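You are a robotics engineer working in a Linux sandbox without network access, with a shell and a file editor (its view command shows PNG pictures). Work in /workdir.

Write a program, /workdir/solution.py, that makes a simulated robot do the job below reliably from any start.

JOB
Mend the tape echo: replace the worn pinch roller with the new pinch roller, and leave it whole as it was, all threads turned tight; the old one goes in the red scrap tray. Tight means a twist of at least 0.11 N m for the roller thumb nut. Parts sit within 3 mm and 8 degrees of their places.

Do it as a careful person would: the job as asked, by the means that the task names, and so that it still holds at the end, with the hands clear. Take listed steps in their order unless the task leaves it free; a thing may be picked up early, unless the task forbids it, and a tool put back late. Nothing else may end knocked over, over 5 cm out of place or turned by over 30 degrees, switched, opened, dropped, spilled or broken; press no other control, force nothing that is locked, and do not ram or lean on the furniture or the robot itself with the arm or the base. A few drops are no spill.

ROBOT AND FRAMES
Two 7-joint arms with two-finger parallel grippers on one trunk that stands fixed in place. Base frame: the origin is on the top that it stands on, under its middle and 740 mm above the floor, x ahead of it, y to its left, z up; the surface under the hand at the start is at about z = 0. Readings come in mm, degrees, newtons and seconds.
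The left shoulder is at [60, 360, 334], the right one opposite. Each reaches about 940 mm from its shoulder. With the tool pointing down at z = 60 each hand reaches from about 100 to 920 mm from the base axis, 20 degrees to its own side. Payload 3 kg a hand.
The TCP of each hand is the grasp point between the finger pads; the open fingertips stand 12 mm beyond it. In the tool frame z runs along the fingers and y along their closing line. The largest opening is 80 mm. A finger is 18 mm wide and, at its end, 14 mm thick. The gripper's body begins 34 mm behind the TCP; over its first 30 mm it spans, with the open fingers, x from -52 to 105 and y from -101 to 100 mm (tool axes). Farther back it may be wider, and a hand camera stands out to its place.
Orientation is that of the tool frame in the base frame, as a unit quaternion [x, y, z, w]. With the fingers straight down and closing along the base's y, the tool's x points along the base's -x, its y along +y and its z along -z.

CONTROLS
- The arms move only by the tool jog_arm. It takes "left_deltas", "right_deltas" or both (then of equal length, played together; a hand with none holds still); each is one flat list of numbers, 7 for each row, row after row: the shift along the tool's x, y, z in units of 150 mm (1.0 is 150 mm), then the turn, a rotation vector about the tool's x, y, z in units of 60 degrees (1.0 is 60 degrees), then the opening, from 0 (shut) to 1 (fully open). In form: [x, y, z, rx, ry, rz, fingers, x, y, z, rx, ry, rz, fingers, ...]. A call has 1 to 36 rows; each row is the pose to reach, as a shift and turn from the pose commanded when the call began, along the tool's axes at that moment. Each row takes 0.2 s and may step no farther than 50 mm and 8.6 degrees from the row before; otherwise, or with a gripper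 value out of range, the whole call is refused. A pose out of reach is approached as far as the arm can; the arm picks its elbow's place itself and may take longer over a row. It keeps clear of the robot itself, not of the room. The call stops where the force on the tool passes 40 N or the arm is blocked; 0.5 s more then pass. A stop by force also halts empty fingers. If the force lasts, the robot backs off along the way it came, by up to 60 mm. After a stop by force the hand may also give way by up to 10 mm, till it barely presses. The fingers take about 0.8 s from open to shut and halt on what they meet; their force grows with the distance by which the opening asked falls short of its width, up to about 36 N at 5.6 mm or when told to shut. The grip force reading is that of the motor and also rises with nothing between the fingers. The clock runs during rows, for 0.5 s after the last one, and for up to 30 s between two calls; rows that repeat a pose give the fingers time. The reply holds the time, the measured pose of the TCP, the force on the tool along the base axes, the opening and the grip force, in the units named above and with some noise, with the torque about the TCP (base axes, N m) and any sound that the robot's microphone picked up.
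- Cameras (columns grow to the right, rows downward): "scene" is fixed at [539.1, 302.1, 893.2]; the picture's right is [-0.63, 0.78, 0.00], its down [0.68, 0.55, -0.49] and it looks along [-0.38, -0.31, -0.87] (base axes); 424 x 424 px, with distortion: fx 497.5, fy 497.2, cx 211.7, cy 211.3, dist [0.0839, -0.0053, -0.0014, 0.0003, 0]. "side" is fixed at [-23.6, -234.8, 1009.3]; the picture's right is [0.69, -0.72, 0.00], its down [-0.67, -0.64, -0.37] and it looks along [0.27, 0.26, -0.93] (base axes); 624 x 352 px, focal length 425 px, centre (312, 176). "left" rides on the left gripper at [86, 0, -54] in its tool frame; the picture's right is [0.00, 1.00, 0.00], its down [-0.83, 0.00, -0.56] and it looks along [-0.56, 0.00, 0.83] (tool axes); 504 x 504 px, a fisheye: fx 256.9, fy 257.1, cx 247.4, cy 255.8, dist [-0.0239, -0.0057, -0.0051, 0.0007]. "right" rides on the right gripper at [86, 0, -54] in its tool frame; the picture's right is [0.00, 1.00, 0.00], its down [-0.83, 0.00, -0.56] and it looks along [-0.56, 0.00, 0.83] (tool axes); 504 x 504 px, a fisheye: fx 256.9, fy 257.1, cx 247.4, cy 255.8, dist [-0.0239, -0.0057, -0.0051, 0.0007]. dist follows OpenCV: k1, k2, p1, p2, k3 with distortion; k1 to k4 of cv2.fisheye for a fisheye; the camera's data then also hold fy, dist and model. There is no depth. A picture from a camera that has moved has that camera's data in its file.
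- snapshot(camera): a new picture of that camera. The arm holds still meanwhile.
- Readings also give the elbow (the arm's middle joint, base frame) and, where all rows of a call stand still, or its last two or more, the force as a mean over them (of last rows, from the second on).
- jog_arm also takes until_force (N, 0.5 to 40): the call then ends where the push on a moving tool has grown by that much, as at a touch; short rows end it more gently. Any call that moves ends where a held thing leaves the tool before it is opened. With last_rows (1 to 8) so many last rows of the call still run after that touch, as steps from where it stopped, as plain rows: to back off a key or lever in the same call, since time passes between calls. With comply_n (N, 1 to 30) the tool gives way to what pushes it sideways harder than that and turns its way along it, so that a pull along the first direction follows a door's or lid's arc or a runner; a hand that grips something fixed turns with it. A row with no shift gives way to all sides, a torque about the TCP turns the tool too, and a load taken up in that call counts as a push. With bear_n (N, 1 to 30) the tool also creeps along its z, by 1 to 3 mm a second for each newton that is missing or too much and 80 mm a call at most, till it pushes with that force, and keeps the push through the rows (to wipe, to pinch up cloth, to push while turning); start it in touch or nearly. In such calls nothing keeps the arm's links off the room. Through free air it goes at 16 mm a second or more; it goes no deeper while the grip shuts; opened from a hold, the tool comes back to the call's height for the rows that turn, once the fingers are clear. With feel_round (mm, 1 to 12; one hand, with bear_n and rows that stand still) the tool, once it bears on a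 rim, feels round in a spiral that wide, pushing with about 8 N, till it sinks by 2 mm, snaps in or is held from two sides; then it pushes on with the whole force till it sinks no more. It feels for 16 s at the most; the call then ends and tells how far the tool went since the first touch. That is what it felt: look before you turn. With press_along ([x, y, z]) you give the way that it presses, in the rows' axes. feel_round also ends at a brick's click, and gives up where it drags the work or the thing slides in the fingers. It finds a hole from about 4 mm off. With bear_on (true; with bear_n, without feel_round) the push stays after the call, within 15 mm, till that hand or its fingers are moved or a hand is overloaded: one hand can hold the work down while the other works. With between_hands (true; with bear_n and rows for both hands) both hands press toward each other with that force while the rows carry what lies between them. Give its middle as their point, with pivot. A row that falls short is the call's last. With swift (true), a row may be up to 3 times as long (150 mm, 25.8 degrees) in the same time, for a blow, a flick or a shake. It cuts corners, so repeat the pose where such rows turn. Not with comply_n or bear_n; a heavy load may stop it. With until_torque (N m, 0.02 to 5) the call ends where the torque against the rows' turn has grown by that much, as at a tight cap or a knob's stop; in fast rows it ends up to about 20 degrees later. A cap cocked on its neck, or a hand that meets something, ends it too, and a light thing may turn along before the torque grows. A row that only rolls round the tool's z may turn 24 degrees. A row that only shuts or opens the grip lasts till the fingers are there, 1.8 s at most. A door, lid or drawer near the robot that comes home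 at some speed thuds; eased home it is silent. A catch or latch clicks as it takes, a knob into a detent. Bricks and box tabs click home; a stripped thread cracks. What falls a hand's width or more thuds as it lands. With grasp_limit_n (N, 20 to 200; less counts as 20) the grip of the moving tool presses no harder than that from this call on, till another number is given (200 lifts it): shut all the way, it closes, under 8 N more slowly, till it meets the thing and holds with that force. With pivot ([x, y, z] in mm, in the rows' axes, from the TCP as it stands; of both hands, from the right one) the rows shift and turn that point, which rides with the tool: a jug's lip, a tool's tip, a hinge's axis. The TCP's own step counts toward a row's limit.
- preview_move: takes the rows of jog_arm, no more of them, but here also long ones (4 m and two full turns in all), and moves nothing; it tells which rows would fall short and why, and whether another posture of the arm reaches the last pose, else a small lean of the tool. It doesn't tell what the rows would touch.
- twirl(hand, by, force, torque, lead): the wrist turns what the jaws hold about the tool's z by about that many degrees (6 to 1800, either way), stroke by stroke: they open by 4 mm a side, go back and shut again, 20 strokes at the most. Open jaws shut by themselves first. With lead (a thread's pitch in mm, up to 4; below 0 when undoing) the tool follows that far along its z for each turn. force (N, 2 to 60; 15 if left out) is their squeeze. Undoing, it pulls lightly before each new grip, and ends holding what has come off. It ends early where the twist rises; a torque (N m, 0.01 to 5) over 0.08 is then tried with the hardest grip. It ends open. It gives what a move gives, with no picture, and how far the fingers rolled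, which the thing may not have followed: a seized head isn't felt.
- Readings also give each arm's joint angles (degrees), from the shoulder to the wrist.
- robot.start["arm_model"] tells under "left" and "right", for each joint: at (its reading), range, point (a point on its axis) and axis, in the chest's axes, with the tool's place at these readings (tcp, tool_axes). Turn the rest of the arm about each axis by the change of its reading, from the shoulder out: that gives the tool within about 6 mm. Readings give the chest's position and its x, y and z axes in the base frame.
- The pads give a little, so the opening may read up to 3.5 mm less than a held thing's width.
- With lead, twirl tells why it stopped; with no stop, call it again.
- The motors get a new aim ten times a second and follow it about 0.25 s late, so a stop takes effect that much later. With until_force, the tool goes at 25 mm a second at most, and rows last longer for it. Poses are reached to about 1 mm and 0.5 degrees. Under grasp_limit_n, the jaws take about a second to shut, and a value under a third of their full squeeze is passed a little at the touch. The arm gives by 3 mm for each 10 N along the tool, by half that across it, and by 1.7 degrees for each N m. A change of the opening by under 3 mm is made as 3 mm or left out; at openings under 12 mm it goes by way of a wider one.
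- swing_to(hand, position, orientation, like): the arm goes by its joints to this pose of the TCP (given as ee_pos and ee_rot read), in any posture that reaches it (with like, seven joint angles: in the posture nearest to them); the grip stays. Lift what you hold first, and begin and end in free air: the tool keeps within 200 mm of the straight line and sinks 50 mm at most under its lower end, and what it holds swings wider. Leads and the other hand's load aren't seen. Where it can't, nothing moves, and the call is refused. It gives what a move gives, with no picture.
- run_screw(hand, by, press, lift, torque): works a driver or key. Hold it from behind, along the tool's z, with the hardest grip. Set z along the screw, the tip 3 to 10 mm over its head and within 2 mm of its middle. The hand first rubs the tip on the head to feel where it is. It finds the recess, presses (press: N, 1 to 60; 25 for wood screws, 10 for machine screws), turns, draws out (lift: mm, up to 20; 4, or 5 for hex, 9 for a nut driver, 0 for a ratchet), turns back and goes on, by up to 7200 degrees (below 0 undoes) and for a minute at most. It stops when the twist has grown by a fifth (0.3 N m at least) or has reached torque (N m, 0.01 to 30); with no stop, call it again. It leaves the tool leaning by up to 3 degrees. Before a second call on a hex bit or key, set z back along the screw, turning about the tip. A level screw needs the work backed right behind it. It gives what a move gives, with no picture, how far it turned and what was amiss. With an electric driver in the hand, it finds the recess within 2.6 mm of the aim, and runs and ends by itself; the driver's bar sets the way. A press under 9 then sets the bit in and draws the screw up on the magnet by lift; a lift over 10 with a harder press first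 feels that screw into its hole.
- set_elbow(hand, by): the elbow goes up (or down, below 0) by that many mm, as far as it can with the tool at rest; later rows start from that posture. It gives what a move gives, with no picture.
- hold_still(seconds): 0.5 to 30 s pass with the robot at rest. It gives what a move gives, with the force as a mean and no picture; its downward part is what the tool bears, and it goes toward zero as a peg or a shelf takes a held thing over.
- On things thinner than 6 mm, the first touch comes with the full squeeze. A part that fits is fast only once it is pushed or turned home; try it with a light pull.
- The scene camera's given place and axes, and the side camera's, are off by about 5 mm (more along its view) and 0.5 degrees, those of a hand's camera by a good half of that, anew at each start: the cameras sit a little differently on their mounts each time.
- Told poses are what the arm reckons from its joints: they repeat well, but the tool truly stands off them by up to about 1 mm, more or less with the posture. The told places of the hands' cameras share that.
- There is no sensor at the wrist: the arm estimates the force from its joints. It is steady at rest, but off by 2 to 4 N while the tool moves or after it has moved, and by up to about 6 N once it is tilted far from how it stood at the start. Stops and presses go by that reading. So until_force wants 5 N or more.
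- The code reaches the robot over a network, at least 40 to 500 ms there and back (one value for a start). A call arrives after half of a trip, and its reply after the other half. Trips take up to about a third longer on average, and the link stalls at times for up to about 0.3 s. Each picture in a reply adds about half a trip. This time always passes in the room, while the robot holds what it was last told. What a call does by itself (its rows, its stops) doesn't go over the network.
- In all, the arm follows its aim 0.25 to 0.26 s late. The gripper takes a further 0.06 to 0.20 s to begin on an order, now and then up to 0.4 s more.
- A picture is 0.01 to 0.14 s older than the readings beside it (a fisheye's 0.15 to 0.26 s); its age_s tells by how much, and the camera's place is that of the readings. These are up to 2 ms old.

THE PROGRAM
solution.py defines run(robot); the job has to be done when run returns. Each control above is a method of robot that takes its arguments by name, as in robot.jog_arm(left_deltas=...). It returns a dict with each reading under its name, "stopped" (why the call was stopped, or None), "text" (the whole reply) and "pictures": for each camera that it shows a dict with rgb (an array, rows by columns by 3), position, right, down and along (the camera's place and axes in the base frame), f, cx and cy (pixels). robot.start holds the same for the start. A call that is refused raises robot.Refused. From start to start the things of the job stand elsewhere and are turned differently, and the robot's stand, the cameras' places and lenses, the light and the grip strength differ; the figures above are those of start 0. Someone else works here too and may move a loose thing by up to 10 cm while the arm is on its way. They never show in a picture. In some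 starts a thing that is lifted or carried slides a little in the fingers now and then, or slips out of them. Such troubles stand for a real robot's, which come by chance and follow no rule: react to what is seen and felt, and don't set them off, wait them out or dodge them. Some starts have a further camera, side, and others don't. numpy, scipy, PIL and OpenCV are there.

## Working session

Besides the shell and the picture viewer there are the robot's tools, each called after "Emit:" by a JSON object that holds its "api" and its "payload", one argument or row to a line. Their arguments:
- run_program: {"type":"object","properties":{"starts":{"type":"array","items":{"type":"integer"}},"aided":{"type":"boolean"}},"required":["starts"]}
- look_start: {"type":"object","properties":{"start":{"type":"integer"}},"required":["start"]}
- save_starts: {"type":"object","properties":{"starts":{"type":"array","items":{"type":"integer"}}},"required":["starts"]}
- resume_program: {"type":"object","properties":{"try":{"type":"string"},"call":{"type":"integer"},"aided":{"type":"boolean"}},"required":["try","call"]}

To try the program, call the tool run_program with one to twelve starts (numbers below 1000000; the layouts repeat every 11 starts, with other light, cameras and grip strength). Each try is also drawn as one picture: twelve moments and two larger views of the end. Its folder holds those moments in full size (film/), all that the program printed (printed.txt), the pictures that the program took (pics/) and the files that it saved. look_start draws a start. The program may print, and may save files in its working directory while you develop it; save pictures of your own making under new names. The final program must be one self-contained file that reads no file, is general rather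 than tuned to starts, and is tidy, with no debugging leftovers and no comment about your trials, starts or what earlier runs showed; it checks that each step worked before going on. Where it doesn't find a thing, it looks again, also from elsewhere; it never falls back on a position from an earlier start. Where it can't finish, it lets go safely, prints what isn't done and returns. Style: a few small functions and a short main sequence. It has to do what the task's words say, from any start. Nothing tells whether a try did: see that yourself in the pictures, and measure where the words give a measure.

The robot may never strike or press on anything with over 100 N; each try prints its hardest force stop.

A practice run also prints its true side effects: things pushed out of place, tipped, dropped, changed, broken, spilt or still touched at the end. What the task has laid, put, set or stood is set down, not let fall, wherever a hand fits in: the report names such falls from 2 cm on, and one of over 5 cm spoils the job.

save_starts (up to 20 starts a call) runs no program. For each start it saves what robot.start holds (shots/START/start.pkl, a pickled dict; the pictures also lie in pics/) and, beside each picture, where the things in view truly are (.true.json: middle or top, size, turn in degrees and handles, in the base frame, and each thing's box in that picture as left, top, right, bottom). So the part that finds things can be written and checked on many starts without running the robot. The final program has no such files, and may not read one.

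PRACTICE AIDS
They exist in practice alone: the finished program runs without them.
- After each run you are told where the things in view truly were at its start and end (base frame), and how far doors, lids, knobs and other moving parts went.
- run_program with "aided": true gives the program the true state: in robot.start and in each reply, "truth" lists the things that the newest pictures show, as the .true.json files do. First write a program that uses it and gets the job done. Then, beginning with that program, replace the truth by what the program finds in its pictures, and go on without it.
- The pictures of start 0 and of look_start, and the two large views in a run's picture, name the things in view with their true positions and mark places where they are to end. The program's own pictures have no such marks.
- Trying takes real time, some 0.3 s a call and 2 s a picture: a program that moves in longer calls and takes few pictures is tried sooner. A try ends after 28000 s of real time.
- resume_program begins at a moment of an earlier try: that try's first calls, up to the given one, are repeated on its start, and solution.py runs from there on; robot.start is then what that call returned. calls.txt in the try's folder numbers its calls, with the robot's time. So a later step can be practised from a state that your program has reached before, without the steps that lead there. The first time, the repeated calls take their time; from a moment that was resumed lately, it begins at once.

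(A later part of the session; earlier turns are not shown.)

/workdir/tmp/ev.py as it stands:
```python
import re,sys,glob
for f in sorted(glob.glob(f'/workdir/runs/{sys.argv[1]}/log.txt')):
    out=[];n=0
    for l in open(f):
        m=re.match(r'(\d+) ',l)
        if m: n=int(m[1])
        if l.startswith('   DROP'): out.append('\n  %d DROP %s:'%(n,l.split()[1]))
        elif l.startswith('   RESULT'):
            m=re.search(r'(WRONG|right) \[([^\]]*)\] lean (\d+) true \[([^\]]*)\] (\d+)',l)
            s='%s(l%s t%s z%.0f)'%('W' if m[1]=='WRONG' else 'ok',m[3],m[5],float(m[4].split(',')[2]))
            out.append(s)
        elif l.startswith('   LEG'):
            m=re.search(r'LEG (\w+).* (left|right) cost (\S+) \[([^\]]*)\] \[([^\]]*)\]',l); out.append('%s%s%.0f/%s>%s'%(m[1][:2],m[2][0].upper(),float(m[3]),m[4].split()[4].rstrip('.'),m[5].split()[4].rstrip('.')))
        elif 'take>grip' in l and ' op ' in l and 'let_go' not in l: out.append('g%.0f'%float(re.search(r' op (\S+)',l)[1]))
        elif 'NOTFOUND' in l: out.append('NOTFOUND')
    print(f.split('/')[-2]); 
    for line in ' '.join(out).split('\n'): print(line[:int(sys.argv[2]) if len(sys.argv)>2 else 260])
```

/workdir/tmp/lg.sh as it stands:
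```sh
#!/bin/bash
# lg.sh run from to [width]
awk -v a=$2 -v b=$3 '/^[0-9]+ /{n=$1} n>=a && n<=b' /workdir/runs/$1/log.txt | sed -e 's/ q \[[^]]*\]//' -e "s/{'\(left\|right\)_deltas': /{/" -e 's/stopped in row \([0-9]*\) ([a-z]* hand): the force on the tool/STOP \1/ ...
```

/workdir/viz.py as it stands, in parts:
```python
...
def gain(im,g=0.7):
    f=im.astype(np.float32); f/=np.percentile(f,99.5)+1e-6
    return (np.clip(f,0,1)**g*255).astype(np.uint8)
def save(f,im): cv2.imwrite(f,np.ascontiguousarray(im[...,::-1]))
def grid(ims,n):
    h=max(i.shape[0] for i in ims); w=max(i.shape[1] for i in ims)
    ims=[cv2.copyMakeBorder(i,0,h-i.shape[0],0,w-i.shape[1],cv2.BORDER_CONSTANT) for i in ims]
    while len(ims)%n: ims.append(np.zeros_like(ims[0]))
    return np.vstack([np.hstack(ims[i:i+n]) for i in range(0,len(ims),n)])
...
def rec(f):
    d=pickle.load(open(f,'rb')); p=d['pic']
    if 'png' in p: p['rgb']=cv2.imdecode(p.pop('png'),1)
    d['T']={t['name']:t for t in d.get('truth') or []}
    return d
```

```bash
cd /workdir; tmp/lg.sh 013_start52 30 62 190 | grep -v preview; echo; tmp/lg.sh 015_start67 34 66 190 | grep -v preview
```

```text
31 t57 search>search>views_round>travel l {1} [230.3 -31.6 226.8] y-16.0 p0.2 op 36.0 g 0.1 F [-0.7, 0.8, -0.4] 
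32 t59 search>search>views_round>travel l {8} [318.3 -58.2 199.8] y-66.4 p-19.9 op 36.0 g 0.0 F [-1.2, 1.3, -0.1] 
33 snap left search>search>views_round ('search', 'hood', array([230.5, -31.4, 0. , -17.2, 0. , 0. ]), array([223.4, -30. , 0. , -17.2, 0. , 0. ]), {'hood': array([230.5, -31.4, 0. , -17.2, 
35 t60 search>search>views_round>travel l {1} [318.4 -58.2 199.7] y-66.5 p-19.9 op 36.0 g 0.0 F [-1.1, 1.8, -0.5] 
36 t62 search>search>views_round>travel l {7} [ 190.4 -114.7 199.9] y-66.5 p-20.0 op 36.0 g 0.0 F [-1.0, 0.4, 1.6] 
37 snap left search>search>views_round ('search', 'hood', array([230.5, -31.4, 0. , -17.2, 0. , 0. ]), array([223.4, -30. , 0. , -17.2, 0. , 0. ]), {'hood': array([230.5, -31.4, 0. , -17.2, 
 M hood 2 views 30009 score 0.94 [231.1 -32.2 62. -16.8 0. 0. ] err [ 0.1 -1.2 -2. 0.2] tilt 0 1.6s
 M hood 2 views 40000 score 0.75 [240.1 -33. 64.7 -9.2 -1.6 -16.3] err [ 9.1 -2. 0.7 7.8] tilt 0 <<<< 1.9s
 LEG hood aside left cost 0.62 [231.1 -32.2 137. -16. 0. ] [ 220. -190. 75. -16. 0.] [ 220. -190. 0. -16.8 0. 0. ] 1.3s
39 t68 take>travel l {1} [ 190.6 -114.6 199.9] y-66.5 p-19.9 op 36.0 g 0.0 F [-1.1, 0.5, 1.6] 
40 t70 take>travel l {8} [231.3 -31.4 163.4] y-15.9 p-0.3 op 36.0 g 0.1 F [0.4, -0.8, 0.9] 
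41 t71 take>lower l {1, uf: 12} [230.5 -32.2 166.1] y-15.9 p0.0 op 36.0 g 0.1 F [-0.6, -0.3, -0.1] 
42 snap left take>find>find ('find', 'hood', array([231.1, -32.2, 62. , -16.8, 0. , 0. ]), array([223.4, -30. , 0. , -17.2, 0. , 0. ]))
 M hood 1 views 845 score 0.90 [230.6 -31.9 62. -17.2 0. 0. ] err [-0.4 -0.9 -2. -0.2] tilt 0 0.1s
43 t72 take l {1} [230.5 -32.2 166. ] y-15.9 p0.0 op 36.0 g 0.0 F [-0.6, -0.2, -0.2] 
44 t74 take>lower l {6, uf: 12} [230.5 -32. 136.6] y-15.9 p0.0 op 36.0 g 0.0 F [0.2, 0.3, 0.6] 
45 t75 take>grip l {2} [230.4 -31.8 136.6] y-16.2 p-0.1 op 21.1 g 42.2 F [0.4, 0.4, -0.3] 
 T hood [231.0, -32.0, 102.0] yaw -107.0 tilt 0 [63.0, 140.0]
46 t76 put>travel l {5} [230.2 -31.7 202.8] y-16.3 p-0.1 op 21.1 g 41.9 F [-0.7, -0.3, -0.2] 
 T hood [230.0, -32.0, 168.0] yaw -107.0 tilt 0 [129.0, 206.0]
47 t79 put>travel l {11} [ 219.9 -189.8 150.7] y-16.2 p0.1 op 21.1 g 42.1 F [0.4, 0.6, -1.8] 
 T hood [220.0, -190.0, 116.0] yaw -107.0 tilt 0 [77.0, 155.0]
48 t80 put>travel l {1} [ 220.1 -190.2 150.6] y-16.1 p0.1 op 21.1 g 41.7 F [0.1, 0.3, -1.9] 
 T hood [221.0, -190.0, 116.0] yaw -107.0 tilt 0 [77.0, 155.0]
49 t82 put>travel l {6} [ 220.1 -190.5 99.1] y-16.1 p0.1 op 21.1 g 42.6 F [-0.6, 0.2, 0.1] 
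 T hood [220.0, -191.0, 64.0] yaw -107.0 tilt 0 [26.0, 103.0]
50 t84 put>set_down>lower l {11, uf: 6} [ 220.6 -190.4 73.3] y-15.9 p-0.2 op 21.1 g 41.9 F [-0.1, 0.3, 2.5] 
 T hood [221.0, -191.0, 38.0] yaw -107.0 tilt 0 [0.0, 77.0]
51 t86 let_go>grip l {2} [ 220.4 -190.4 72. ] y-15.9 p-0.2 op 36.1 g 0.1 F [-0.7, 0.6, 1.0] 
52 t87 let_go l {3} [ 220.2 -189.9 101.7] y-15.9 p-0.1 op 36.1 g 0.1 F [0.4, 1.4, -2.1] 
53 t88 let_go>lift_elbow set_e l {'by': 300} [ 220. -189.8 101.1] y-15.9 p-0.2 op 36.1 g 0.1 F [-2.2, 0.6, 0.1] 
54 snap left find>find ('find', 'hood', array([ 220.3, -190.2, 0. , -16.8, 0. , 0. ]), array([223.4, -30. , 0. , -17.2, 0. , 0. ]))
 T washer [225.0, -30.0, 96.0] yaw -107.0 tilt 0 [92.0, 100.0]
 T thumb nut [225.0, -30.0, 107.0] yaw -107.0 tilt 0 [101.0, 113.0]
 T worn roller [225.0, -30.0, 84.0] yaw -107.0 tilt 0 [76.0, 92.0]
 M hood 1 views 845 score 0.98 [ 220.1 -190.2 0. -17. 0. 0. ] err [-0.9 0.8 0. -0. ] tilt 0 0.1s
 LEG thumb nut aside left cost 0.01 [223.4 -30. 114.5 -16. 0. ] [307.1 -40.2 85.5 -16. 0. ] [307.1 -40.2 72. -17.2 0. 0. ] 0.1s
56 t90 take>travel l {3} [ 220.1 -189.5 145.3] y-15.9 p-0.1 op 39.1 g 0.1 F [-1.7, 0.3, 0.7] 
57 t93 take>travel l {9} [223.4 -29.8 144.6] y-15.9 p-0.1 op 39.1 g 0.0 F [-1.8, -1.1, -1.8] 
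58 t93 take>lower l {1, uf: 12} [223.4 -29.6 140.6] y-15.9 p-0.2 op 39.1 g 0.1 F [-0.8, -0.9, 0.3] 
59 snap left take>find>find ('find', 'thumb nut', array([223.4, -30. , 101. , -17.2, 0. , 0. ]), array([223.4, -30. , 0. , -17.2, 0. , 0. ]))
 M thumb nut 1 views 169 score 0.80 [224.6 -29.6 101. -17.2 0. 0. ] err [-0.4 0.4 0. 0. ] tilt 0 0.1s
60 t94 take l {1} [224.8 -30.4 140.8] y-15.9 p-0.2 op 39.1 g 0.0 F [0.3, -0.7, 1.0] 
61 t96 take>lower l {6, uf: 12} [223.9 -29.6 114.7] y-16.1 p0.2 op 39.1 g 0.0 F [-0.6, -0.1, 1.8] 
62 t98 take>grip l {2} [224. -29.2 114.7] y-16.1 p0.2 op 23.4 g 42.0 F [0.4, 1.3, 1.8] 

35 t61 search>search>views_round>travel l {1} [337.1 -68.3 199.6] y-64.9 p-19.9 op 35.9 g 0.2 F [-0.2, 0.6, 0.5] 
36 t63 search>search>views_round>travel l {8} [ 209.9 -127.4 199.9] y-64.8 p-19.9 op 35.9 g 0.1 F [-0.7, 2.1, -0.1] 
37 snap left search>search>views_round ('search', 'hood', array([248.3, -43.7, 0. , 15.3, 0. , 0. ]), array([243.3, -44.5, 0. , 15.3, 0. , 0. ]), {'hood': array([248.3, -43.7, 0. , 15.3, 0. 
 M tape echo 2 views 30000 score 0.56 [243. -45.8 0. 15.3 0. 0. ] err [ 0.2 -0.3 0. -0.7] tilt 0 2.0s
39 t66 search>search>views_round>travel l {1} [ 209.9 -127.3 199.9] y-64.9 p-19.9 op 35.9 g 0.1 F [-0.6, 1.9, -0.2] 
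40 t68 search>search>views_round>travel l {7} [224. 10.2 200.9] y-64.9 p-20.1 op 35.9 g 0.0 F [0.6, 1.5, 0.9] 
41 snap left search>search>views_round ('search', 'hood', array([248.3, -43.7, 0. , 15.3, 0. , 0. ]), array([243.3, -44.5, 0. , 15.3, 0. , 0. ]), {'hood': array([248.3, -43.7, 0. , 15.3, 0. 
 M tape echo 3 views 30000 score 0.56 [243. -45.9 0. 15.3 0. 0. ] err [ 0.2 -0.3 0. -0.7] tilt 0 4.0s
 M hood 3 views 30009 score 0.70 [251.2 -43.2 62. 15.6 0. 0. ] err [ 3.2 0.8 -2. -0.4] tilt 0 2.1s
 M hood 3 views 40000 score 0.97 [ 282.3 -308.7 21.9 90.2 33.9 16.7] err [ 34.3 -264.7 -42.1 74.2] tilt 0 <<<< 2.7s
 LEG hood aside left cost 0.71 [ 292.3 -329. 89.1 -64. 0. ] [ 355. -295. 77.2 -64. 15. ] [ 355. -295. 0. 90.2 0. 0. ] 13.9s
43 t92 take>travel l {1} [223.8 9.9 200.9] y-65.0 p-20.3 op 35.9 g 0.1 F [0.8, 2.1, 1.0] 
44 t97 take>travel l {19} [ 291.6 -329.2 144.9] y-64.1 p-0.2 op 35.9 g 0.1 F [-0.7, 1.3, 0.1] 
45 t99 take>lower l {6, uf: 12} [ 292.5 -329.1 118.2] y-64.2 p-0.1 op 35.9 g 0.0 F [0.5, -1.8, 0.0] 
46 snap left take>find>find ('find', 'hood', array([ 282.3, -308.7, 21.9, 90.2, 33.9, 16.7]), array([243. , -45.9, 0. , 15.3, 0. , 0. ]))
 M hood 1 views 845 score 0.35 [ 290.4 -302.2 21.9 86.5 44.7 11.9] err [ 42.4 -258.2 -42.1 70.5] tilt 0 <<<< 0.1s
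 SEARCH hood [ 282.3 -308.7 21.9 90.2 33.9 16.7]
50 t101 search>search>views_round>travel l {2} [ 292.4 -328.7 145.2] y-64.1 p-0.1 op 35.9 g 0.0 F [-0.8, -0.9, -1.0] 
51 t102 search>search>views_round>travel l {6} [ 263.3 -251.4 200.3] y-71.5 p-19.4 op 35.9 g 0.0 F [-1.3, 1.7, 0.7] 
52 snap left find>search>search>views_round ('search', 'hood', array([ 282.3, -308.7, 21.9, 90.2, 33.9, 16.7]), array([243. , -45.9, 0. , 15.3, 0. , 0. ]), {'hood': array([ 282.3, -308.7, 21
54 t105 search>views_round>make_way_for>rest l {6} [ 263.3 -251.8 340.2] y-71.6 p-19.7 op 35.9 g 0.1 F [1.2, 0.9, 0.3] 
55 t108 search>views_round>make_way_for>rest swing l {'position': [340, np.float64(388.8), 620], 'orientation': [0, 1, 0, 0], 'like': [0, -42, 0, 112, 0, 110, 0]} [339.9 389. 619.7] y-0.1 p-
57 t110 search>search>views_round>travel r {1} [ 339.7 -388.1 620.3] y-0.1 p0.1 op 80.1 g 0.1 F [-0.4, 0.8, 0.7] 
58 t115 search>search>views_round>travel r {22} [ 326.4 -233.2 219.1] y12.4 p-19.3 op 80.1 g 0.1 F [-0.2, 0.4, -0.1] 
59 t116 search>search>views_round>travel r {1} [ 324.6 -227. 200.2] y12.9 p-20.0 op 80.1 g 0.0 F [-0.1, 0.1, 0.1] 
60 snap right find>search>search>views_round ('search', 'hood', array([ 282.3, -308.7, 21.9, 90.2, 33.9, 16.7]), array([243. , -45.9, 0. , 15.3, 0. , 0. ]), {'hood': array([ 282.3, -308.7, 2
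 M hood 2 views 30009 score 0.69 [250.5 -48.1 62. 15.7 0. 0. ] err [ 2.5 -4.1 -2. -0.3] tilt 0 <<<< 1.3s
 M hood 2 views 40000 score 0.75 [ 233.6 -465.4 23.5 180. 40.1 2.2] err [ -14.4 -421.4 -40.5 164. ] tilt 0 <<<< 1.7s
61 t122 next_leg>first_followable>make_way_for>rest r {6} [ 323.9 -227.6 339.7] y12.9 p-19.8 op 80.1 g 0.0 F [-0.8, 0.3, -0.7] 
62 t124 next_leg>first_followable>make_way_for>rest swing r {'position': [340, np.float64(-388.8), 620], 'orientation': [0, 1, 0, 0], 'like': [0, -42, 0, 112, 0, 110, 0]} [ 339.7 -389. 620.4
 LEG hood aside left cost 0.87 [250.5 -48.1 137. -16. 0. ] [ 325. -190. 75. -16. 0.] [ 325. -190. 0. 15.7 0. 0. ] 1.2s
64 t125 take>travel l {1} [339.9 389.1 619.7] y-0.1 p-0.2 op 35.9 g 0.1 F [-1.4, -0.9, -1.3] 
65 t130 take>travel l {22} [282.4 97.2 298. ] y-10.6 p0.2 op 35.9 g 0.1 F [-0.2, 0.6, 0.1] 
66 t133 take>travel l {11} [251.6 -48.7 163.7] y-15.7 p0.1 op 35.9 g 0.1 F [-1.9, 0.3, -0.8] 
```

```bash
cd /workdir; tmp/lg.sh 013_start46 270 300 190 | grep -v preview; echo; tmp/lg.sh 016_start72 14 30 190 | grep -v preview
```

```text
14 snap right survey>views_over_table 
 M hood 3 views 77220 score 0.94 [186.8 -47.4 62. -9.7 0. 0. ] err [-0.2 0.6 -1. 0.3] tilt 0 4.9s
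 M tray 3 views 38610 score 1.00 [210.4 256.5 0. -12.3 0. 0. ] err [-0.6 1.5 -0.3] 3.2s
 M new roller 3 views 36960 score 0.77 [ 249.7 -244.1 0. -5.3 0. 0. ] err [-0.3 -0.1 0. 0. ] tilt 0 2.9s
 M leaflet 3 views 199485 score 0.92 [419.5 -24.3 0. -14.3 0. 0. ] err [ 3.7 16.5 0. -0.3] tilt 0 <<<< 4.4s
 M tape echo 3 views 2 score 0.60 [180.1 -45.2 0. -10.3 0. 0. ] err [-0.9 1. 0. -0.3] tilt 0 0.1s
15 t38 next_leg>first_followable>make_way_for>rest r {1} [ 390. -299. 400.1] y0.1 p-20.2 op 79.9 g 0.1 F [-0.5, -2.4, 1.3] 
16 t40 next_leg>first_followable>make_way_for>rest swing r {'position': [340.0, -388.8, 620.0], 'orientation': [0, 1, 0, 0], 'like': [0, -42, 0, 112, 0, 110, 0]} [ 341.3 -388.4 620.1] y-0.1 
 LEG hood aside left cost 1.73 [186. -46.3 137. -8. 0. ] [ 370. -325. 75. -8. 0.] [ 370. -325. 0. -10.3 0. 0. ] 1.1s
18 t42 take>reach>travel l {1} [339.9 388.8 620. ] y-0.1 p0.1 op 36.4 g 0.1 F [0.4, 2.5, 0.4] 
19 t48 take>reach>travel l {22} [245.6 101.3 306.5] y-4.9 p0.1 op 36.4 g 0.1 F [-0.5, 2.2, -0.3] 
20 t51 take>reach>travel l {12} [185.3 -46.4 162.7] y-7.8 p-0.0 op 36.4 g 0.1 F [-1.3, 2.9, 0.8] 
21 t52 take>reach>lower l {1, uf: 12} [185.2 -45.9 165.6] y-7.9 p-0.0 op 36.4 g 0.1 F [-1.6, 4.3, 0.4] 
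22 snap left take>find>find ('find', 'hood', array([186. , -46.3, 62. , -10.3, 0. , 0. ]), array([180.1, -45.2, 0. , -10.3, 0. , 0. ]))
 M hood 1 views 845 score 0.85 [186. -47. 62. -9.8 0. 0. ] err [-1. 1. -1. 0.2] tilt 0 0.1s
23 t54 take>reach>lower l {1, uf: 12} [186. -46.9 165.9] y-8.3 p-0.1 op 36.4 g 0.1 F [-1.7, 4.5, 0.2] 
24 t56 take>lower l {6, uf: 12} [186. -46.7 136.9] y-8.3 p-0.0 op 36.4 g 0.1 F [-0.6, 2.4, 0.5] 
25 t57 take>grip l {2} [186. -46.8 137.1] y-8.3 p0.1 op 21.2 g 37.7 F [0.0, 0.6, -1.2] {'heard': 'pop'} 
 T hood [187.0, -47.0, 100.0] yaw -100.0 tilt 0 [62.0, 139.0]
 DROP hood row 12 of 25
26 t61 put l {14} [ 273.2 -178. 150.9] y-8.1 p-0.1 op 34.2 g 0.1 F [1.0, 2.4, -0.1] 
 T hood [257.0, -295.0, 40.0] yaw -10.0 tilt 152 [-16.0, 95.0]
27 t62 put>grip l {2} [ 273. -177.8 150.9] y-8.1 p-0.1 op 0.0 g 28.1 F [0.9, 2.3, -0.6] 
 T hood [257.0, -295.0, 39.0] yaw -10.0 tilt 153 [-16.0, 94.0]
28 t64 let_go>grip l {2} [ 273. -177.8 150.9] y-8.1 p-0.1 op 36.0 g 0.1 F [0.8, 2.4, -0.4] 
29 t65 let_go l {3} [ 273.6 -177.8 180.3] y-8.1 p-0.1 op 36.0 g 0.1 F [-0.3, 3.3, -1.1] 
30 t66 let_go>lift_elbow set_e l {'by': 300} [ 273.2 -177.6 179.6] y-8.1 p-0.1 op 36.0 g 0.1 F [0.0, 3.0, -0.7] 
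 SEARCH hood [ 273.1 -177.9 0. -10.3 0. 0. ]
```

```bash
cd /workdir; tmp/lg.sh 013_start52 23 30 170 | grep -v preview; echo; tmp/lg.sh 015_start67 24 32 170 | grep -v preview; echo; grep -n -B14 "SEARCH hood" runs/013_start46/log.txt | cut -c1-170 | sed -e 's/ q \[[^]]*\]//'
```

```text
23 t48 take l {1} [230.1 -31. 165.7] y-16.1 p-0.1 op 36.1 g 0.0 F [-0.5, 2.7, 0.2] 
24 t50 take>lower l {6, uf: 12} [230.1 -31.7 137.4] y-16.1 p-0.1 op 36.1 g 0.0 F [0.7, 0.6, 1.4] 
25 t51 take>grip l {2} [230.5 -31.3 137.2] y-16.0 p0.3 op 21.1 g 41.6 F [1.5, 2.0, 1.7] 
26 t53 put>travel l {5} [230.5 -31.4 197.4] y-16.1 p0.2 op 0.0 g 32.0 F [-0.4, 0.2, -1.3] {'heard': 'pop'} stopped in row 5 (left hand): the held thing left the tool
 T hood [231.0, -31.0, 102.0] yaw -107.0 tilt 0 [63.0, 140.0]
27 t54 let_go>grip l {2} [230.5 -31.4 197.3] y-16.0 p0.1 op 36.0 g 0.2 F [-0.7, -0.3, -0.4] 
28 t55 let_go l {3} [230.3 -31.5 227.4] y-16.1 p0.2 op 36.0 g 0.1 F [0.9, 0.1, -0.6] 
29 t56 let_go>lift_elbow set_e l {'by': 300} [230.3 -31.4 226.8] y-16.1 p0.1 op 36.0 g 0.0 F [0.9, 0.6, -0.9] 
 SEARCH hood [230.5 -31.4 0. -17.2 0. 0. ]

24 t49 take>lower l {6, uf: 12} [248.4 -43.8 136.6] y12.0 p0.2 op 35.9 g 0.0 F [-0.8, -0.3, -0.8] 
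25 t50 take>grip l {2} [248.2 -43.9 136.6] y12.0 p0.2 op 20.8 g 37.6 F [-0.7, -1.0, -0.8] 
26 t52 put>travel l {5} [248.3 -43.7 180.8] y12.0 p0.2 op 0.0 g 29.6 F [-1.5, -0.6, -0.7] {'heard': 'pop'} stopped in row 4 (left hand): the held thing left the tool
 T hood [248.0, -44.0, 102.0] yaw -74.0 tilt 0 [63.0, 140.0]
27 t53 let_go>grip l {2} [248.2 -43.8 180.9] y12.0 p0.2 op 35.9 g 0.1 F [-1.5, -0.5, -0.4] 
28 t54 let_go l {3} [248.1 -43.8 209.8] y12.0 p0.2 op 35.9 g 0.0 F [-2.7, 1.1, 0.3] 
29 t55 let_go>lift_elbow set_e l {'by': 300} [248.1 -43.7 209.7] y12.0 p0.2 op 35.9 g 0.0 F [-2.6, 1.3, -0.2] 
 SEARCH hood [248.3 -43.7 0. 15.3 0. 0. ]
31 t56 search>search>views_round>travel l {1} [248.1 -43.8 209.8] y12.0 p0.2 op 35.9 g 0.1 F [-2.6, 1.2, -0.1] 
32 t59 search>search>views_round>travel l {12} [337.4 -68.2 199.5] y-65.1 p-20.0 op 35.9 g 0.1 F [-0.3, 0.5, 0.6] 

272-164 t609 take>travel jog_a l {'left_deltas': 1} [339.9 388.8 619.7] y0.1 p0.0 op 36.2 g 0.0 F [-2.1, -1.2, -0.5]  
273-165 t615 take>travel jog_a l {'left_deltas': 22} [313.4  96.5 304.5] y4.5 p-0.2 op 36.2 g 0.0 F [-0.4, 0.1, 0.0]  
274-166 t619 take>travel jog_a l {'left_deltas': 16} [ 295.2 -114.9  145.2] y8.1 p0.0 op 36.2 g 0.2 F [-1.3, -0.8, -1.1]  
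275-167 t621 take>lower jog_a l {'left_deltas': 9, 'until_force': 12} [ 295.4 -114.3  104.3] y8.1 p0.1 op 36.2 g 0.0 F [-0.7, -2.9, 0.1]  
276-168 snap left take>find>find ('find', 'hood', array([ 294.7, -114.4,    0. ,    7.1,    0. ,    0. ]), array([254.8,  37.6,   0. ,   5.7,   0. ,   0. ]))
277-      M hood 1 views 845 score 1.02 [ 294.5 -114.6    0.     6.6    0.     0. ] err [-0.5  0.4  0.   0.6] tilt 0 0.1s
278-169 t623 take jog_a l {'left_deltas': 1} [ 294.7 -115.1  104.3] y8.1 p0.1 op 36.2 g 0.0 F [-1.1, -1.4, 1.9]  
279-170 t625 take>lower jog_a l {'left_deltas': 6, 'until_force': 12} [ 294.1 -114.3   75.3] y7.7 p-0.0 op 36.2 g 0.0 F [0.1, -0.3, 0.9]  
280-171 t626 take>grip jog_a l {'left_deltas': 2} [ 294.1 -114.3   75.4] y7.7 p-0.3 op 21.4 g 28.9 F [-1.7, -1.8, 2.3]  
281-172 t628 put>travel jog_a l {'left_deltas': 6} [ 294.  -114.5  150.4] y7.7 p-0.3 op 0.0 g 21.2 F [-0.4, -2.1, -1.5]  stopped in row 6 
282-      T hood [297.0, -109.0, 38.0] yaw -85.0 tilt 0 [0.0, 77.0]
283-173 t629 let_go>grip jog_a l {'left_deltas': 2} [ 294.3 -114.3  150.6] y7.7 p-0.3 op 36.0 g 0.1 F [0.3, -1.2, -1.7]  
284-174 t630 let_go jog_a l {'left_deltas': 3} [ 294.1 -114.1  179.1] y7.7 p-0.3 op 36.0 g 0.1 F [1.1, -2.3, -2.8]  
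285-175 t632 let_go>lift_elbow set_e l {'by': 300} [ 293.7 -114.3  179.5] y7.7 p-0.1 op 36.0 g 0.0 F [0.0, -2.4, 0.1]  
286:   SEARCH hood [ 294.  -114.5   62.     5.7    0.     0. ]
```

```bash
cd /workdir; for s in 77 78 70 80; do echo == $s; grep -E "passed|over 40|force on the tool" runs/016_start$s/log.txt | grep -v "changed by" | sed -e 's/ q \[[^]]*\]//' | cut -c1-260 | head -5; done; grep -h -o "changed by [0-9.]* N" runs/016_start77/log.txt | sort -k3 -n | tail -3; cat runs/016_start77/calls.txt | head -5; ls runs/016_start77 | grep -v "^p[0-9]"
```

```text
== 77
516 t1058 put>put>set_down>lower jog_a l {'left_deltas': 19, 'until_force': 6} [ 257.8 -135.8  100.7] y-91.7 p42.7 op 24.8 g 41.9 F [-0.2, -3.8, -12.6]  stopped in row 12 (left hand): the force on the tool passed its limit at 81 N (the readings are from after 
== 78
172 t462 take>lower jog_a r {'right_deltas': 7, 'until_force': 12} [252.5  64.4  84.6] y31.9 p0.1 op 50.9 g 0.1 F [-1.2, -0.4, 1.6]  stopped in row 7 (right hand): the force on the tool passed its limit at 45 N (the readings are from after the stop); the comma
252 t574 take>lower jog_a r {'right_deltas': 6, 'until_force': 12} [251.3  64.3  92. ] y8.3 p-0.1 op 50.9 g 0.1 F [-1.6, -1.1, 1.7]  stopped in row 5 (right hand): the force on the tool passed its limit at 40 N (the readings are from after the stop); the comma
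305 t649 take>lower jog_a r {'right_deltas': 7, 'until_force': 12} [251.8  64.6  92.3] y8.1 p0.2 op 50.9 g 0.1 F [-0.9, 0.0, 1.4]  stopped in row 5 (right hand): the force on the tool passed its limit at 40 N (the readings are from after the stop); the command
331 t685 take>lower jog_a r {'right_deltas': 6, 'until_force': 12} [251.8  65.4  92.3] y8.3 p0.0 op 50.9 g 0.0 F [-0.9, 0.1, 1.2]  stopped in row 5 (right hand): the force on the tool passed its limit at 45 N (the readings are from after the stop); the command
357 t722 take>lower jog_a r {'right_deltas': 7, 'until_force': 12} [251.6  64.8  84.4] y32.2 p0.0 op 50.9 g 0.1 F [-0.6, 0.1, 0.8]  stopped in row 7 (right hand): the force on the tool passed its limit at 54 N (the readings are from after the stop); the comman
== 70
== 80
1 0.8 s jog_arm
2 3.6 s swing_to
3 3.8 s snapshot
4 4.9 s jog_arm
5 6.8 s swing_to
calls.txt
film
film.png
log.txt
pics
printed.txt
solution.py
```

```bash
cd /workdir; python tmp/ev.py "016_start7[0789]" 330 | grep -v "DROP hood"; python tmp/ev.py "016_start80" 330| grep -v "DROP hood"; python tmp/ev.py "016_start7[35]" 330| grep -v "DROP hood"
```

```text
016_start70
hoR1/0>0 g21 
  169 DROP thumb: W(l22 t157 z72) thR1/-15>0 W(l28 t157 z72) thR1/-15>0 W(l22 t157 z72) thR1/-15>0 W(l33 t157 z72) thR1/-15>0 W(l26 t157 z72) thR1/-15>0 W(l29 t157 z72) thR1/-15>0 W(l31 t158 z72) thR1/-15>0 W(l46 t158 z72) thR1/-15>0 W(l47 t158 z72) thR1/-15>0 W(l25 t158 z72) thR1/-15>0 W(l20 t158 z72) thR1/-15>0 W(l47 t158 z72)
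016_start77
hoL1/0>0 g21 
  304 DROP worn: ok(l0 t0 z8) woR1/-15>-15 g37 neL1/0>0 g37 
  356 DROP new: ok(l0 t0 z8) neL1/0>0 g37 waL0/0>0 g26 thL0/0>0 g25 
  433 DROP thumb: W(l30 t158 z72) thL3/-15>0 g23 thL0/0>0 g24 thL3/-45>45 g25 thL3/-45>30 g25 thL1/-30>30 g24 thL0/0>0 g24 hoL0/0>0 g21
016_start78
hoL1/0>0 g21 
  115 DROP worn: ok(l0 t0 z84) woR1/0>0 g37 
  144 DROP worn: ok(l0 t0 z70) woR2/0>0 ok(l0 t0 z70) woR2/0>0 W(l39 t0 z70) woR2/0>0 W(l39 t0 z70) woR2/0>0 W(l42 t0 z70) woR2/0>0 W(l38 t0 z70) woR2/0>0 W(l40 t0 z70) woR2/0>0 W(l46 t0 z70) woR2/0>0 W(l43 t0 z70) woR2/0>0 W(l42 t0 z70) woR2/0>0 W(l39 t0 z70) woR2/0>0 W(l40 t0 z70) woR2/0>0 W(l40 t0 z70) woR2/0>0 W(l40 t0 z70) 
016_start79
hoL1/0>0 g21 
  127 DROP washer: ok(l0 t0 z96) waR0/0>0 g25 
  156 DROP washer: ok(l20 t22 z71) waR6/0>0 ok(l22 t22 z71) waR6/0>0 ok(l19 t21 z71) waR6/0>0 W(l19 t21 z71) waR5/0>0 W(l0 t21 z71) waR6/0>0 g25 woR1/0>0 g36 neR1/0>0 g37 
  327 DROP new: ok(l0 t0 z8) neR1/0>0 g37 
  356 DROP new: W(l0 t0 z8) neR1/0>0 W(l0 t0 z8) g0 W(l0 t0 z8) neR2/0>0 W(l0 t0 z8) g0 W(l0 t0 z8) neR2/0>0 W(l0 t0 z8) g0 W(l0 t0 z8) neR2/0>0 W(l0 t0 z8) g0 W(l0 t0 z8) neR2/0>0 W(l0 t0 z8) g0 W(l0 t0 z8) neR2/0>0 W(l0 t0 z8) g0 W(l0 t0 z8) neR2/0>0 W(l0 t0 z8) g0 W(l0 t0 z8) neR2/0>0 W(l0 t0 z8) g0 W(l0 t0 z8) neR2/0>0 W(l0 
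016_start80
hoL1/0>0 g21 
  256 DROP thumb: ok(l0 t180 z74) thL1/0>0 g25 
  285 DROP thumb: ok(l0 t180 z74) thL1/0>0 g25 
  314 DROP thumb: ok(l0 t180 z74) thL1/0>0 thL1/0>0 thL1/0>0 g25 
  353 DROP thumb: W(l35 t57 z75) thL2/15>-15 g23 waL0/0>0 g26 
  407 DROP washer: ok(l20 t10 z74) waL2/-15>0 g0 ok(l20 t20 z71) waL6/0>0 ok(l14 t20 z71) waL4/-15>0 ok(l18 t20 z71) waL6/-15>0 W(l11 t20 z71) waL5/0>0 W(l62 t20 z71) waL5/0>0 W(l14 t20 z71) waL5/0>0 W(l17 t20 z71) waL5/0>0 W(l20 t20 z71) waL5/0>0 W(l18 t20 z71) waL5/0>0 W(l17 t20 z71) waL5/0>0 W(l16 t20 z71) waL5/0>0 W(l24 t20 
016_start73
hoL1/0>0 g21 
  82 DROP thumb: ok(l16 t22 z72) thL2/-15>0 g23 waL0/0>0 g25 
  138 DROP washer: ok(l0 t180 z72) waL1/0>0 g26 woL1/0>0 g37 
  192 DROP worn: ok(l0 t0 z84) woL1/0>0 g37 
  231 DROP worn: ok(l0 t0 z84) woL1/0>0 g37 
  268 DROP worn: ok(l0 t0 z84) woL1/0>0 g37 
  306 DROP worn: ok(l0 t0 z84) woL1/0>0 g37 neR2/-30>-30 g37 
  365 DROP new: ok(l0 t0 z8) neR2/-30>-30 g37 neL0/0>0 g37 
  416 DROP new: ok(l0 t0 z80) neL0/0>0 g37 
  452 DROP new: ok(l35 t41 z80) neL3/30>0 g36 neL0/0>0 g36 
  533 DROP new: W(l0 t1 z80) neL0/0>0 W(l22 t1 z80) g0 W(l16 t1 z80) neL0/0>0 W(l14 t1 z80) g0 W(l17 t1 z80) neL0/0>0 W(l23 t1 z80) g0 W(l19 t1 z80) neL0/0>0 W(l35 t1 z80) g0 W(l0 t1 z80) neL0/0>0 W(l18 t1 z80) g0 W(l19 t1 z80) neL0/0>0 W(l20 t1 z80) g0 W(l20 t1 z80) neL0/0>0 W(l18 t1 z80) g0 W(l16 t1 z80) neL0/0>0 W(l15 t1 z80)
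016_start75
hoL2/0>0 g21 thL0/0>0 g24 waL0/0>0 g25 
  67 DROP washer: ok(l0 t0 z96) waL0/0>0 g25 
  103 DROP washer: ok(l0 t180 z76) waL0/0>0 g26 
  132 DROP washer: ok(l0 t180 z76) waL0/0>0 g27 woL1/0>0 g36 
  179 DROP worn: ok(l0 t0 z80) woL1/0>0 g36 
  208 DROP worn: ok(l0 t0 z80) woL1/0>0 g37 
  237 DROP worn: ok(l0 t0 z80) woL1/0>0 g37 woR1/0>0 g37 neL0/0>0 g37 neL0/0>0 g37 waL0/0>0 g27 thL0/0>0 g24 hoL0/0>0 g21 
```

```bash
cd /workdir; tmp/lg.sh 016_start77 510 518 230 | grep -v preview; echo; tmp/lg.sh 016_start78 168 173 230 | grep -v preview;  echo; tmp/lg.sh 016_start79 354 400 200 | grep -v preview | cut -c1-200
```

```text
510 t1047 take>lower l {6, uf: 12} [ 263.1 -139.2 88.6] y-92.0 p-44.9 op 38.1 g 0.1 F [-1.5, 0.6, -0.1] 
511 t1048 take>grip l {2} [ 263. -139.2 88.7] y-92.0 p-44.9 op 24.8 g 41.5 F [-1.3, 0.4, 0.0] 
512 t1049 put>put>travel l {2} [ 263. -139.1 104.2] y-92.0 p-44.9 op 24.8 g 42.0 F [-1.1, 0.3, -0.8] 
 T thumb nut [263.0, -139.0, 93.0] yaw -68.0 tilt 180 [87.0, 99.0]
513 t1053 put>put>travel l {13} [ 257.2 -137.9 125.4] y-92.2 p45.1 op 24.8 g 42.0 F [0.0, -0.1, -1.9] 
 T thumb nut [257.0, -149.0, 126.0] yaw -2.0 tilt 90 [110.0, 141.0]
514 t1054 put>put>travel l {1} [ 257.5 -138. 125.3] y-92.2 p45.1 op 24.8 g 41.9 F [0.0, -0.1, -1.7] 
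 T thumb nut [257.0, -149.0, 125.0] yaw -2.0 tilt 90 [110.0, 141.0]
515 t1055 put>put>travel l {2} [ 257.4 -138.2 126.4] y-92.2 p45.1 op 24.8 g 42.2 F [-0.3, 0.2, -1.9] 
 T thumb nut [257.0, -149.0, 126.0] yaw -2.0 tilt 90 [110.0, 142.0]
516 t1058 put>put>set_down>lower l {19, uf: 6} [ 257.8 -135.8 100.7] y-91.7 p42.7 op 24.8 g 41.9 F [-0.2, -3.8, -12.6] STOP 12 passed its limit at 81 N (the readings are from after the stop)
 T thumb nut [258.0, -146.0, 100.0] yaw -7.0 tilt 93 [84.0, 117.0]
517 t1059 travel l {2} [ 257.7 -136.8 123.1] y-91.9 p44.2 op 24.8 g 41.7 F [2.0, -1.9, -1.6] 
 T thumb nut [257.0, -148.0, 123.0] yaw -4.0 tilt 91 [107.0, 139.0]
518 t1063 travel l {13} [ 263.5 -139.8 106.3] y-92.1 p-44.2 op 24.8 g 42.5 F [-1.2, -2.4, -0.4] 
 T thumb nut [263.0, -140.0, 95.0] yaw -68.0 tilt 179 [89.0, 102.0]

168 t456 take>reach>travel r {13} [252.4 66.4 145.3] y31.9 p0.2 op 50.9 g 0.0 F [-0.5, 0.5, 0.4] 
169 t458 take>reach>lower r {8, uf: 12} [252.6 66.9 106. ] y32.0 p0.1 op 50.9 g 0.0 F [0.3, -0.3, 2.0] 
170 snap right take>find>find ('find', 'worn roller', array([253.4, 66.3, 62. , 125.4, 0. , 0. ]), array([244. , -43.4, 0. , 15.7, 0. , 0. ]))
 M worn roller 1 views 169 score 0.81 [252.3 64.9 62. 125.4 0. 0. ] err [ 0.3 -0.1 0. 0. ] tilt 0 0.1s
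171 t460 take>reach>lower r {1, uf: 12} [252.7 64.7 106.3] y31.9 p0.1 op 50.9 g 0.1 F [-0.5, 0.5, 1.5] 
172 t462 take>lower r {7, uf: 12} [252.5 64.4 84.6] y31.9 p0.1 op 50.9 g 0.1 F [-1.2, -0.4, 1.6] STOP 7 passed its limit at 45 N (the readings are from after the stop)
173 t463 take>let_go>grip r {2} [252.5 64.4 84.8] y31.9 p0.1 op 50.9 g 0.0 F [-1.4, -0.5, 1.6] 

354 t709 take>reach>lower r {1, uf: 12} [115.1 8.3 44.6] y44.0 p0.1 op 51.4 g 0.1 F [1.0, 0.4, 1.0] 
355 t711 take>lower r {7, uf: 12} [114.1 8.6 13.8] y44.0 p0.1 op 51.4 g 0.1 F [0.6, -0.2, 0.0] 
356 t713 take>grip r {2} [114.1 8.4 13.9] y44.0 p0.1 op 36.6 g 35.9 F [0.5, -0.2, 0.0] 
 DROP new roller row 7 of 15
357 t715 put r {9} [177.2 21.3 89.5] y36.8 p-0.3 op 48.6 g 0.1 F [-0.4, -0.4, 1.2] 
358 t717 put>grip r {2} [177. 21.7 89.7] y36.8 p-0.4 op 0.0 g 27.9 F [-0.6, -0.3, 1.4] 
359 t718 let_go>grip r {2} [176.9 21.7 89.6] y36.8 p-0.4 op 50.4 g 0.1 F [-0.5, -0.4, 1.3] 
360 t719 let_go r {3} [177.4 21.5 119.5] y36.7 p-0.2 op 50.4 g 0.0 F [0.3, -0.3, 0.7] 
361 t721 let_go>lift_elbow set_e r {'by': 300} [177.1 21.4 119.3] y36.8 p-0.4 op 50.4 g 0.1 F [0.2, -0.5, 0.9] 
 SEARCH new roller [177.1 21.5 76. 5.9 0. 0. ]
363 t722 search>views_round>views_round>travel r {2} [177. 21.8 145.4] y36.8 p-0.2 op 50.4 g 0.0 F [0.8, -0.3, -1.2] 
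364 t724 search>views_round>views_round>travel r {7} [127.4 98.9 199.1] y72.9 p-20.1 op 50.4 g 0.0 F [0.5, -1.1, 0.7] 
365 snap right search>search>views_round>views_round ('search', 'new roller', array([177.1, 21.5, 76. , 5.9, 0. , 0. ]), array([255.8, 38.1, 0. , 5.9, 0. , 0. ]), {'hood': array([ 294.9, -115.4, 0. , 
367 t725 search>views_round>views_round>travel r {1} [127.2 99. 199.2] y72.9 p-19.9 op 50.4 g 0.0 F [0.8, -1.4, 0.6] 
368 t727 search>views_round>views_round>travel r {8} [262. 59.2 200.9] y72.7 p-19.9 op 50.4 g 0.0 F [0.6, -0.9, 0.3] 
369 snap right search>search>views_round>views_round ('search', 'new roller', array([177.1, 21.5, 76. , 5.9, 0. , 0. ]), array([255.8, 38.1, 0. , 5.9, 0. , 0. ]), {'hood': array([ 294.9, -115.4, 0. , 
371 t729 search>views_round>views_round>travel r {1} [261.7 59.2 200.8] y72.8 p-19.9 op 50.4 g 0.1 F [0.6, -1.0, 0.2] 
372 t731 search>views_round>views_round>travel r {7} [160. -36.8 200.2] y72.9 p-20.0 op 50.4 g 0.0 F [1.8, -0.8, 0.6] 
373 snap right search>search>views_round>views_round ('search', 'new roller', array([177.1, 21.5, 76. , 5.9, 0. , 0. ]), array([255.8, 38.1, 0. , 5.9, 0. , 0. ]), {'hood': array([ 294.9, -115.4, 0. , 
375 t732 search>views_round>views_round>travel r {1} [160.4 -36.5 200.2] y73.0 p-20.1 op 50.4 g 0.1 F [1.6, -0.7, 0.6] 
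376 t735 search>views_round>views_round>travel r {11} [220.1 165. 199. ] y73.1 p-20.2 op 50.4 g 0.1 F [1.4, -2.5, 0.4] 
377 snap right search>search>views_round>views_round ('search', 'new roller', array([177.1, 21.5, 76. , 5.9, 0. , 0. ]), array([255.8, 38.1, 0. , 5.9, 0. , 0. ]), {'hood': array([ 294.9, -115.4, 0. , 
 M new roller 2 views 30009 score 0.78 [ 64.3 40.6 0. 119.8 0. 0. ] err [-50.7 31.6 0. 0. ] tilt 0 <<<< 1.3s
 M new roller 2 views 40000 score 0.80 [ 62.8 40.9 -1.9 162.4 2.8 5.1] err [-52.2 31.9 -1.9 0. ] tilt 0 <<<< 1.6s
 RESULT new roller WRONG [-50.7 31.6 0. ] lean 0 true [115.0, 9.0, 8.0] 0
 M new roller 4 views 36 score 0.12 [112.3 16.7 0. 3.1 0. 0. ] err [-2.7 7.7 0. 0. ] tilt 0 <<<< 0.5s
 LEG new roller seat right cost 1.34 [112.3 16.7 14. 152. 0. ] [255.8 38.1 90. 164. 0. ] [255.8 38.1 76. 5.9 0. 0. ] 0.8s
379 t741 take>reach>travel r {1} [220. 165. 199.5] y73.0 p-20.1 op 50.4 g 0.1 F [1.2, -2.3, 0.2] 
380 t744 take>reach>travel r {14} [112.7 17.1 145.1] y152.3 p0.0 op 50.4 g 0.1 F [1.7, -0.6, -1.2] 
381 t749 take>reach>lower r {21, uf: 12} [111.8 16.6 44.2] y152.1 p-0.0 op 50.4 g 0.2 F [1.0, -0.3, -0.4] 
382 snap right take>find>find ('find', 'new roller', array([112.3, 16.7, 0. , 3.1, 0. , 0. ]), array([255.8, 38.1, 0. , 5.9, 0. , 0. ]))
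 M new roller 1 views 169 score 0.36 [94. 20.9 0. 3.1 0. 0. ] err [-21. 11.9 0. 0. ] tilt 0 <<<< 0.1s
 SEARCH new roller [112.3 16.7 0. 3.1 0. 0. ]
385 t752 search>views_round>views_round>travel r {7} [112.4 16.5 145.4] y152.1 p0.0 op 50.4 g 0.0 F [0.6, -0.5, 0.2] 
386 t755 search>views_round>views_round>travel r {11} [189.9 66.4 199.2] y81.7 p-20.3 op 50.4 g 0.0 F [1.4, -1.9, -1.1] 
387 snap right search>search>views_round>views_round ('search', 'new roller', array([112.3, 16.7, 0. , 3.1, 0. , 0. ]), array([255.8, 38.1, 0. , 5.9, 0. , 0. ]), {'hood': array([ 294.9, -115.4, 0. , 6
389 t756 search>views_round>views_round>travel r {1} [190.1 66.4 199.2] y81.9 p-19.8 op 50.4 g 0.1 F [1.4, -2.0, -0.5] 
390 t758 search>views_round>views_round>travel r {7} [104.6 -42.8 200.3] y81.8 p-19.9 op 50.4 g 0.1 F [1.6, -0.5, 0.9] 
391 snap right search>search>views_round>views_round ('search', 'new roller', array([112.3, 16.7, 0. , 3.1, 0. , 0. ]), array([255.8, 38.1, 0. , 5.9, 0. , 0. ]), {'hood': array([ 294.9, -115.4, 0. , 6
393 t760 views_round>views_round>make_way_for>rest r {6} [104.6 -43.5 340.4] y81.9 p-19.9 op 50.4 g 0.1 F [0.4, -1.0, 0.0] 
394 t765 views_round>views_round>make_way_for>rest swing r {'position': [340.0, -388.8, 620.0], 'orientation': [0, 1, 0, 0], 'like': [0, -42, 0, 112, 0, 110, 0]} [ 339.9 -389. 620.7] y-0.1 p0.1 op 50.
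396 t766 search>views_round>views_round>travel l {1} [340.3 388.9 619.6] y-0.1 p-0.0 op 36.2 g 0.1 F [-1.3, 0.3, -0.8] 
397 t771 search>views_round>views_round>travel l {22} [234.5 88.3 321.7] y-57.7 p-14.4 op 36.2 g 0.1 F [-0.6, 1.7, 0.5] 
398 t774 search>views_round>views_round>travel l {9} [190.4 -33.1 200.7] y-81.7 p-20.0 op 36.2 g 0.0 F [0.0, 0.3, -0.3] 
399 snap left search>search>views_round>views_round ('search', 'new roller', array([112.3, 16.7, 0. , 3.1, 0. , 0. ]), array([255.8, 38.1, 0. , 5.9, 0. , 0. ]), {'hood': array([ 294.9, -115.4, 0. , 6.
```

```bash
cd /workdir; cat > tmp/sv.py <<'E'
import sys,glob; sys.path[:0]=['/workdir']
import viz,cv2,numpy as np
run=sys.argv[1]; ims=[]
for n in sys.argv[3:]:
    d=viz.rec(f'/workdir/runs/{run}/p{int(n):03d}.pkl'); ims.append(viz.gain(d['pic']['rgb'],.6))
viz.save(sys.argv[2],viz.grid(ims,min(3,len(ims))))
E
python tmp/sv.py 016_start79 tmp/a.png 365 369 373 377 387 391; tmp/lg.sh 016_start73 530 552 160 | grep -E "snap|T new|DROP| M " | cut -c1-150; grep "T new" runs/016_start79/log.txt | tail -3; grep "T new" runs/016_start73/log.txt | tail -3
```

```text
530 snap left take>find>find ('find', 'new roller', array([ 343.8, -153.7, 72. , 5. , 0. , 0. ]), array([ 277.6, -308.8, 0. , 5. , 0. , 0. ]))
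 M new roller 1 views 169 score 0.60 [ 344.9 -154.2 72. 5. 0. 0. ] err [ 0.9 -0.2 0. 0. ] tilt 0 0.1s
 T new roller [344.0, -155.0, 80.0] yaw 43.0 tilt 1 [72.0, 88.0]
 DROP new roller row 9 of 10
544 snap left search>search>views_round>views_round ('search', 'new roller', array([ 277.8, -308.6, 76. , 5. , 0. , 0. ]), array([ 277.6, -308.8, 0. ,
552 snap right search>search>views_round>views_round ('search', 'new roller', array([ 277.8, -308.6, 76. , 5. , 0. , 0. ]), array([ 277.6, -308.8, 0. 
   RESULT new roller WRONG [-50.3  30.5   0. ] lean 0 true [115.0, 9.0, 8.0] 0
   RESULT new roller WRONG [-50.2  30.4   0. ] lean 0 true [115.0, 9.0, 8.0] 0
   RESULT new roller WRONG [-50.2  30.8   0. ] lean 0 true [115.0, 9.0, 8.0] 0
   RESULT new roller WRONG [ -49.7 -111.4   -6.2] lean 16 true [344.0, -155.0, 80.0] 1
   RESULT new roller WRONG [ -48.5 -109.2   -4. ] lean 0 true [344.0, -155.0, 80.0] 1
   RESULT new roller WRONG [ -49.9 -110.7   -4.1] lean 24 true [344.0, -155.0, 80.0] 1
```

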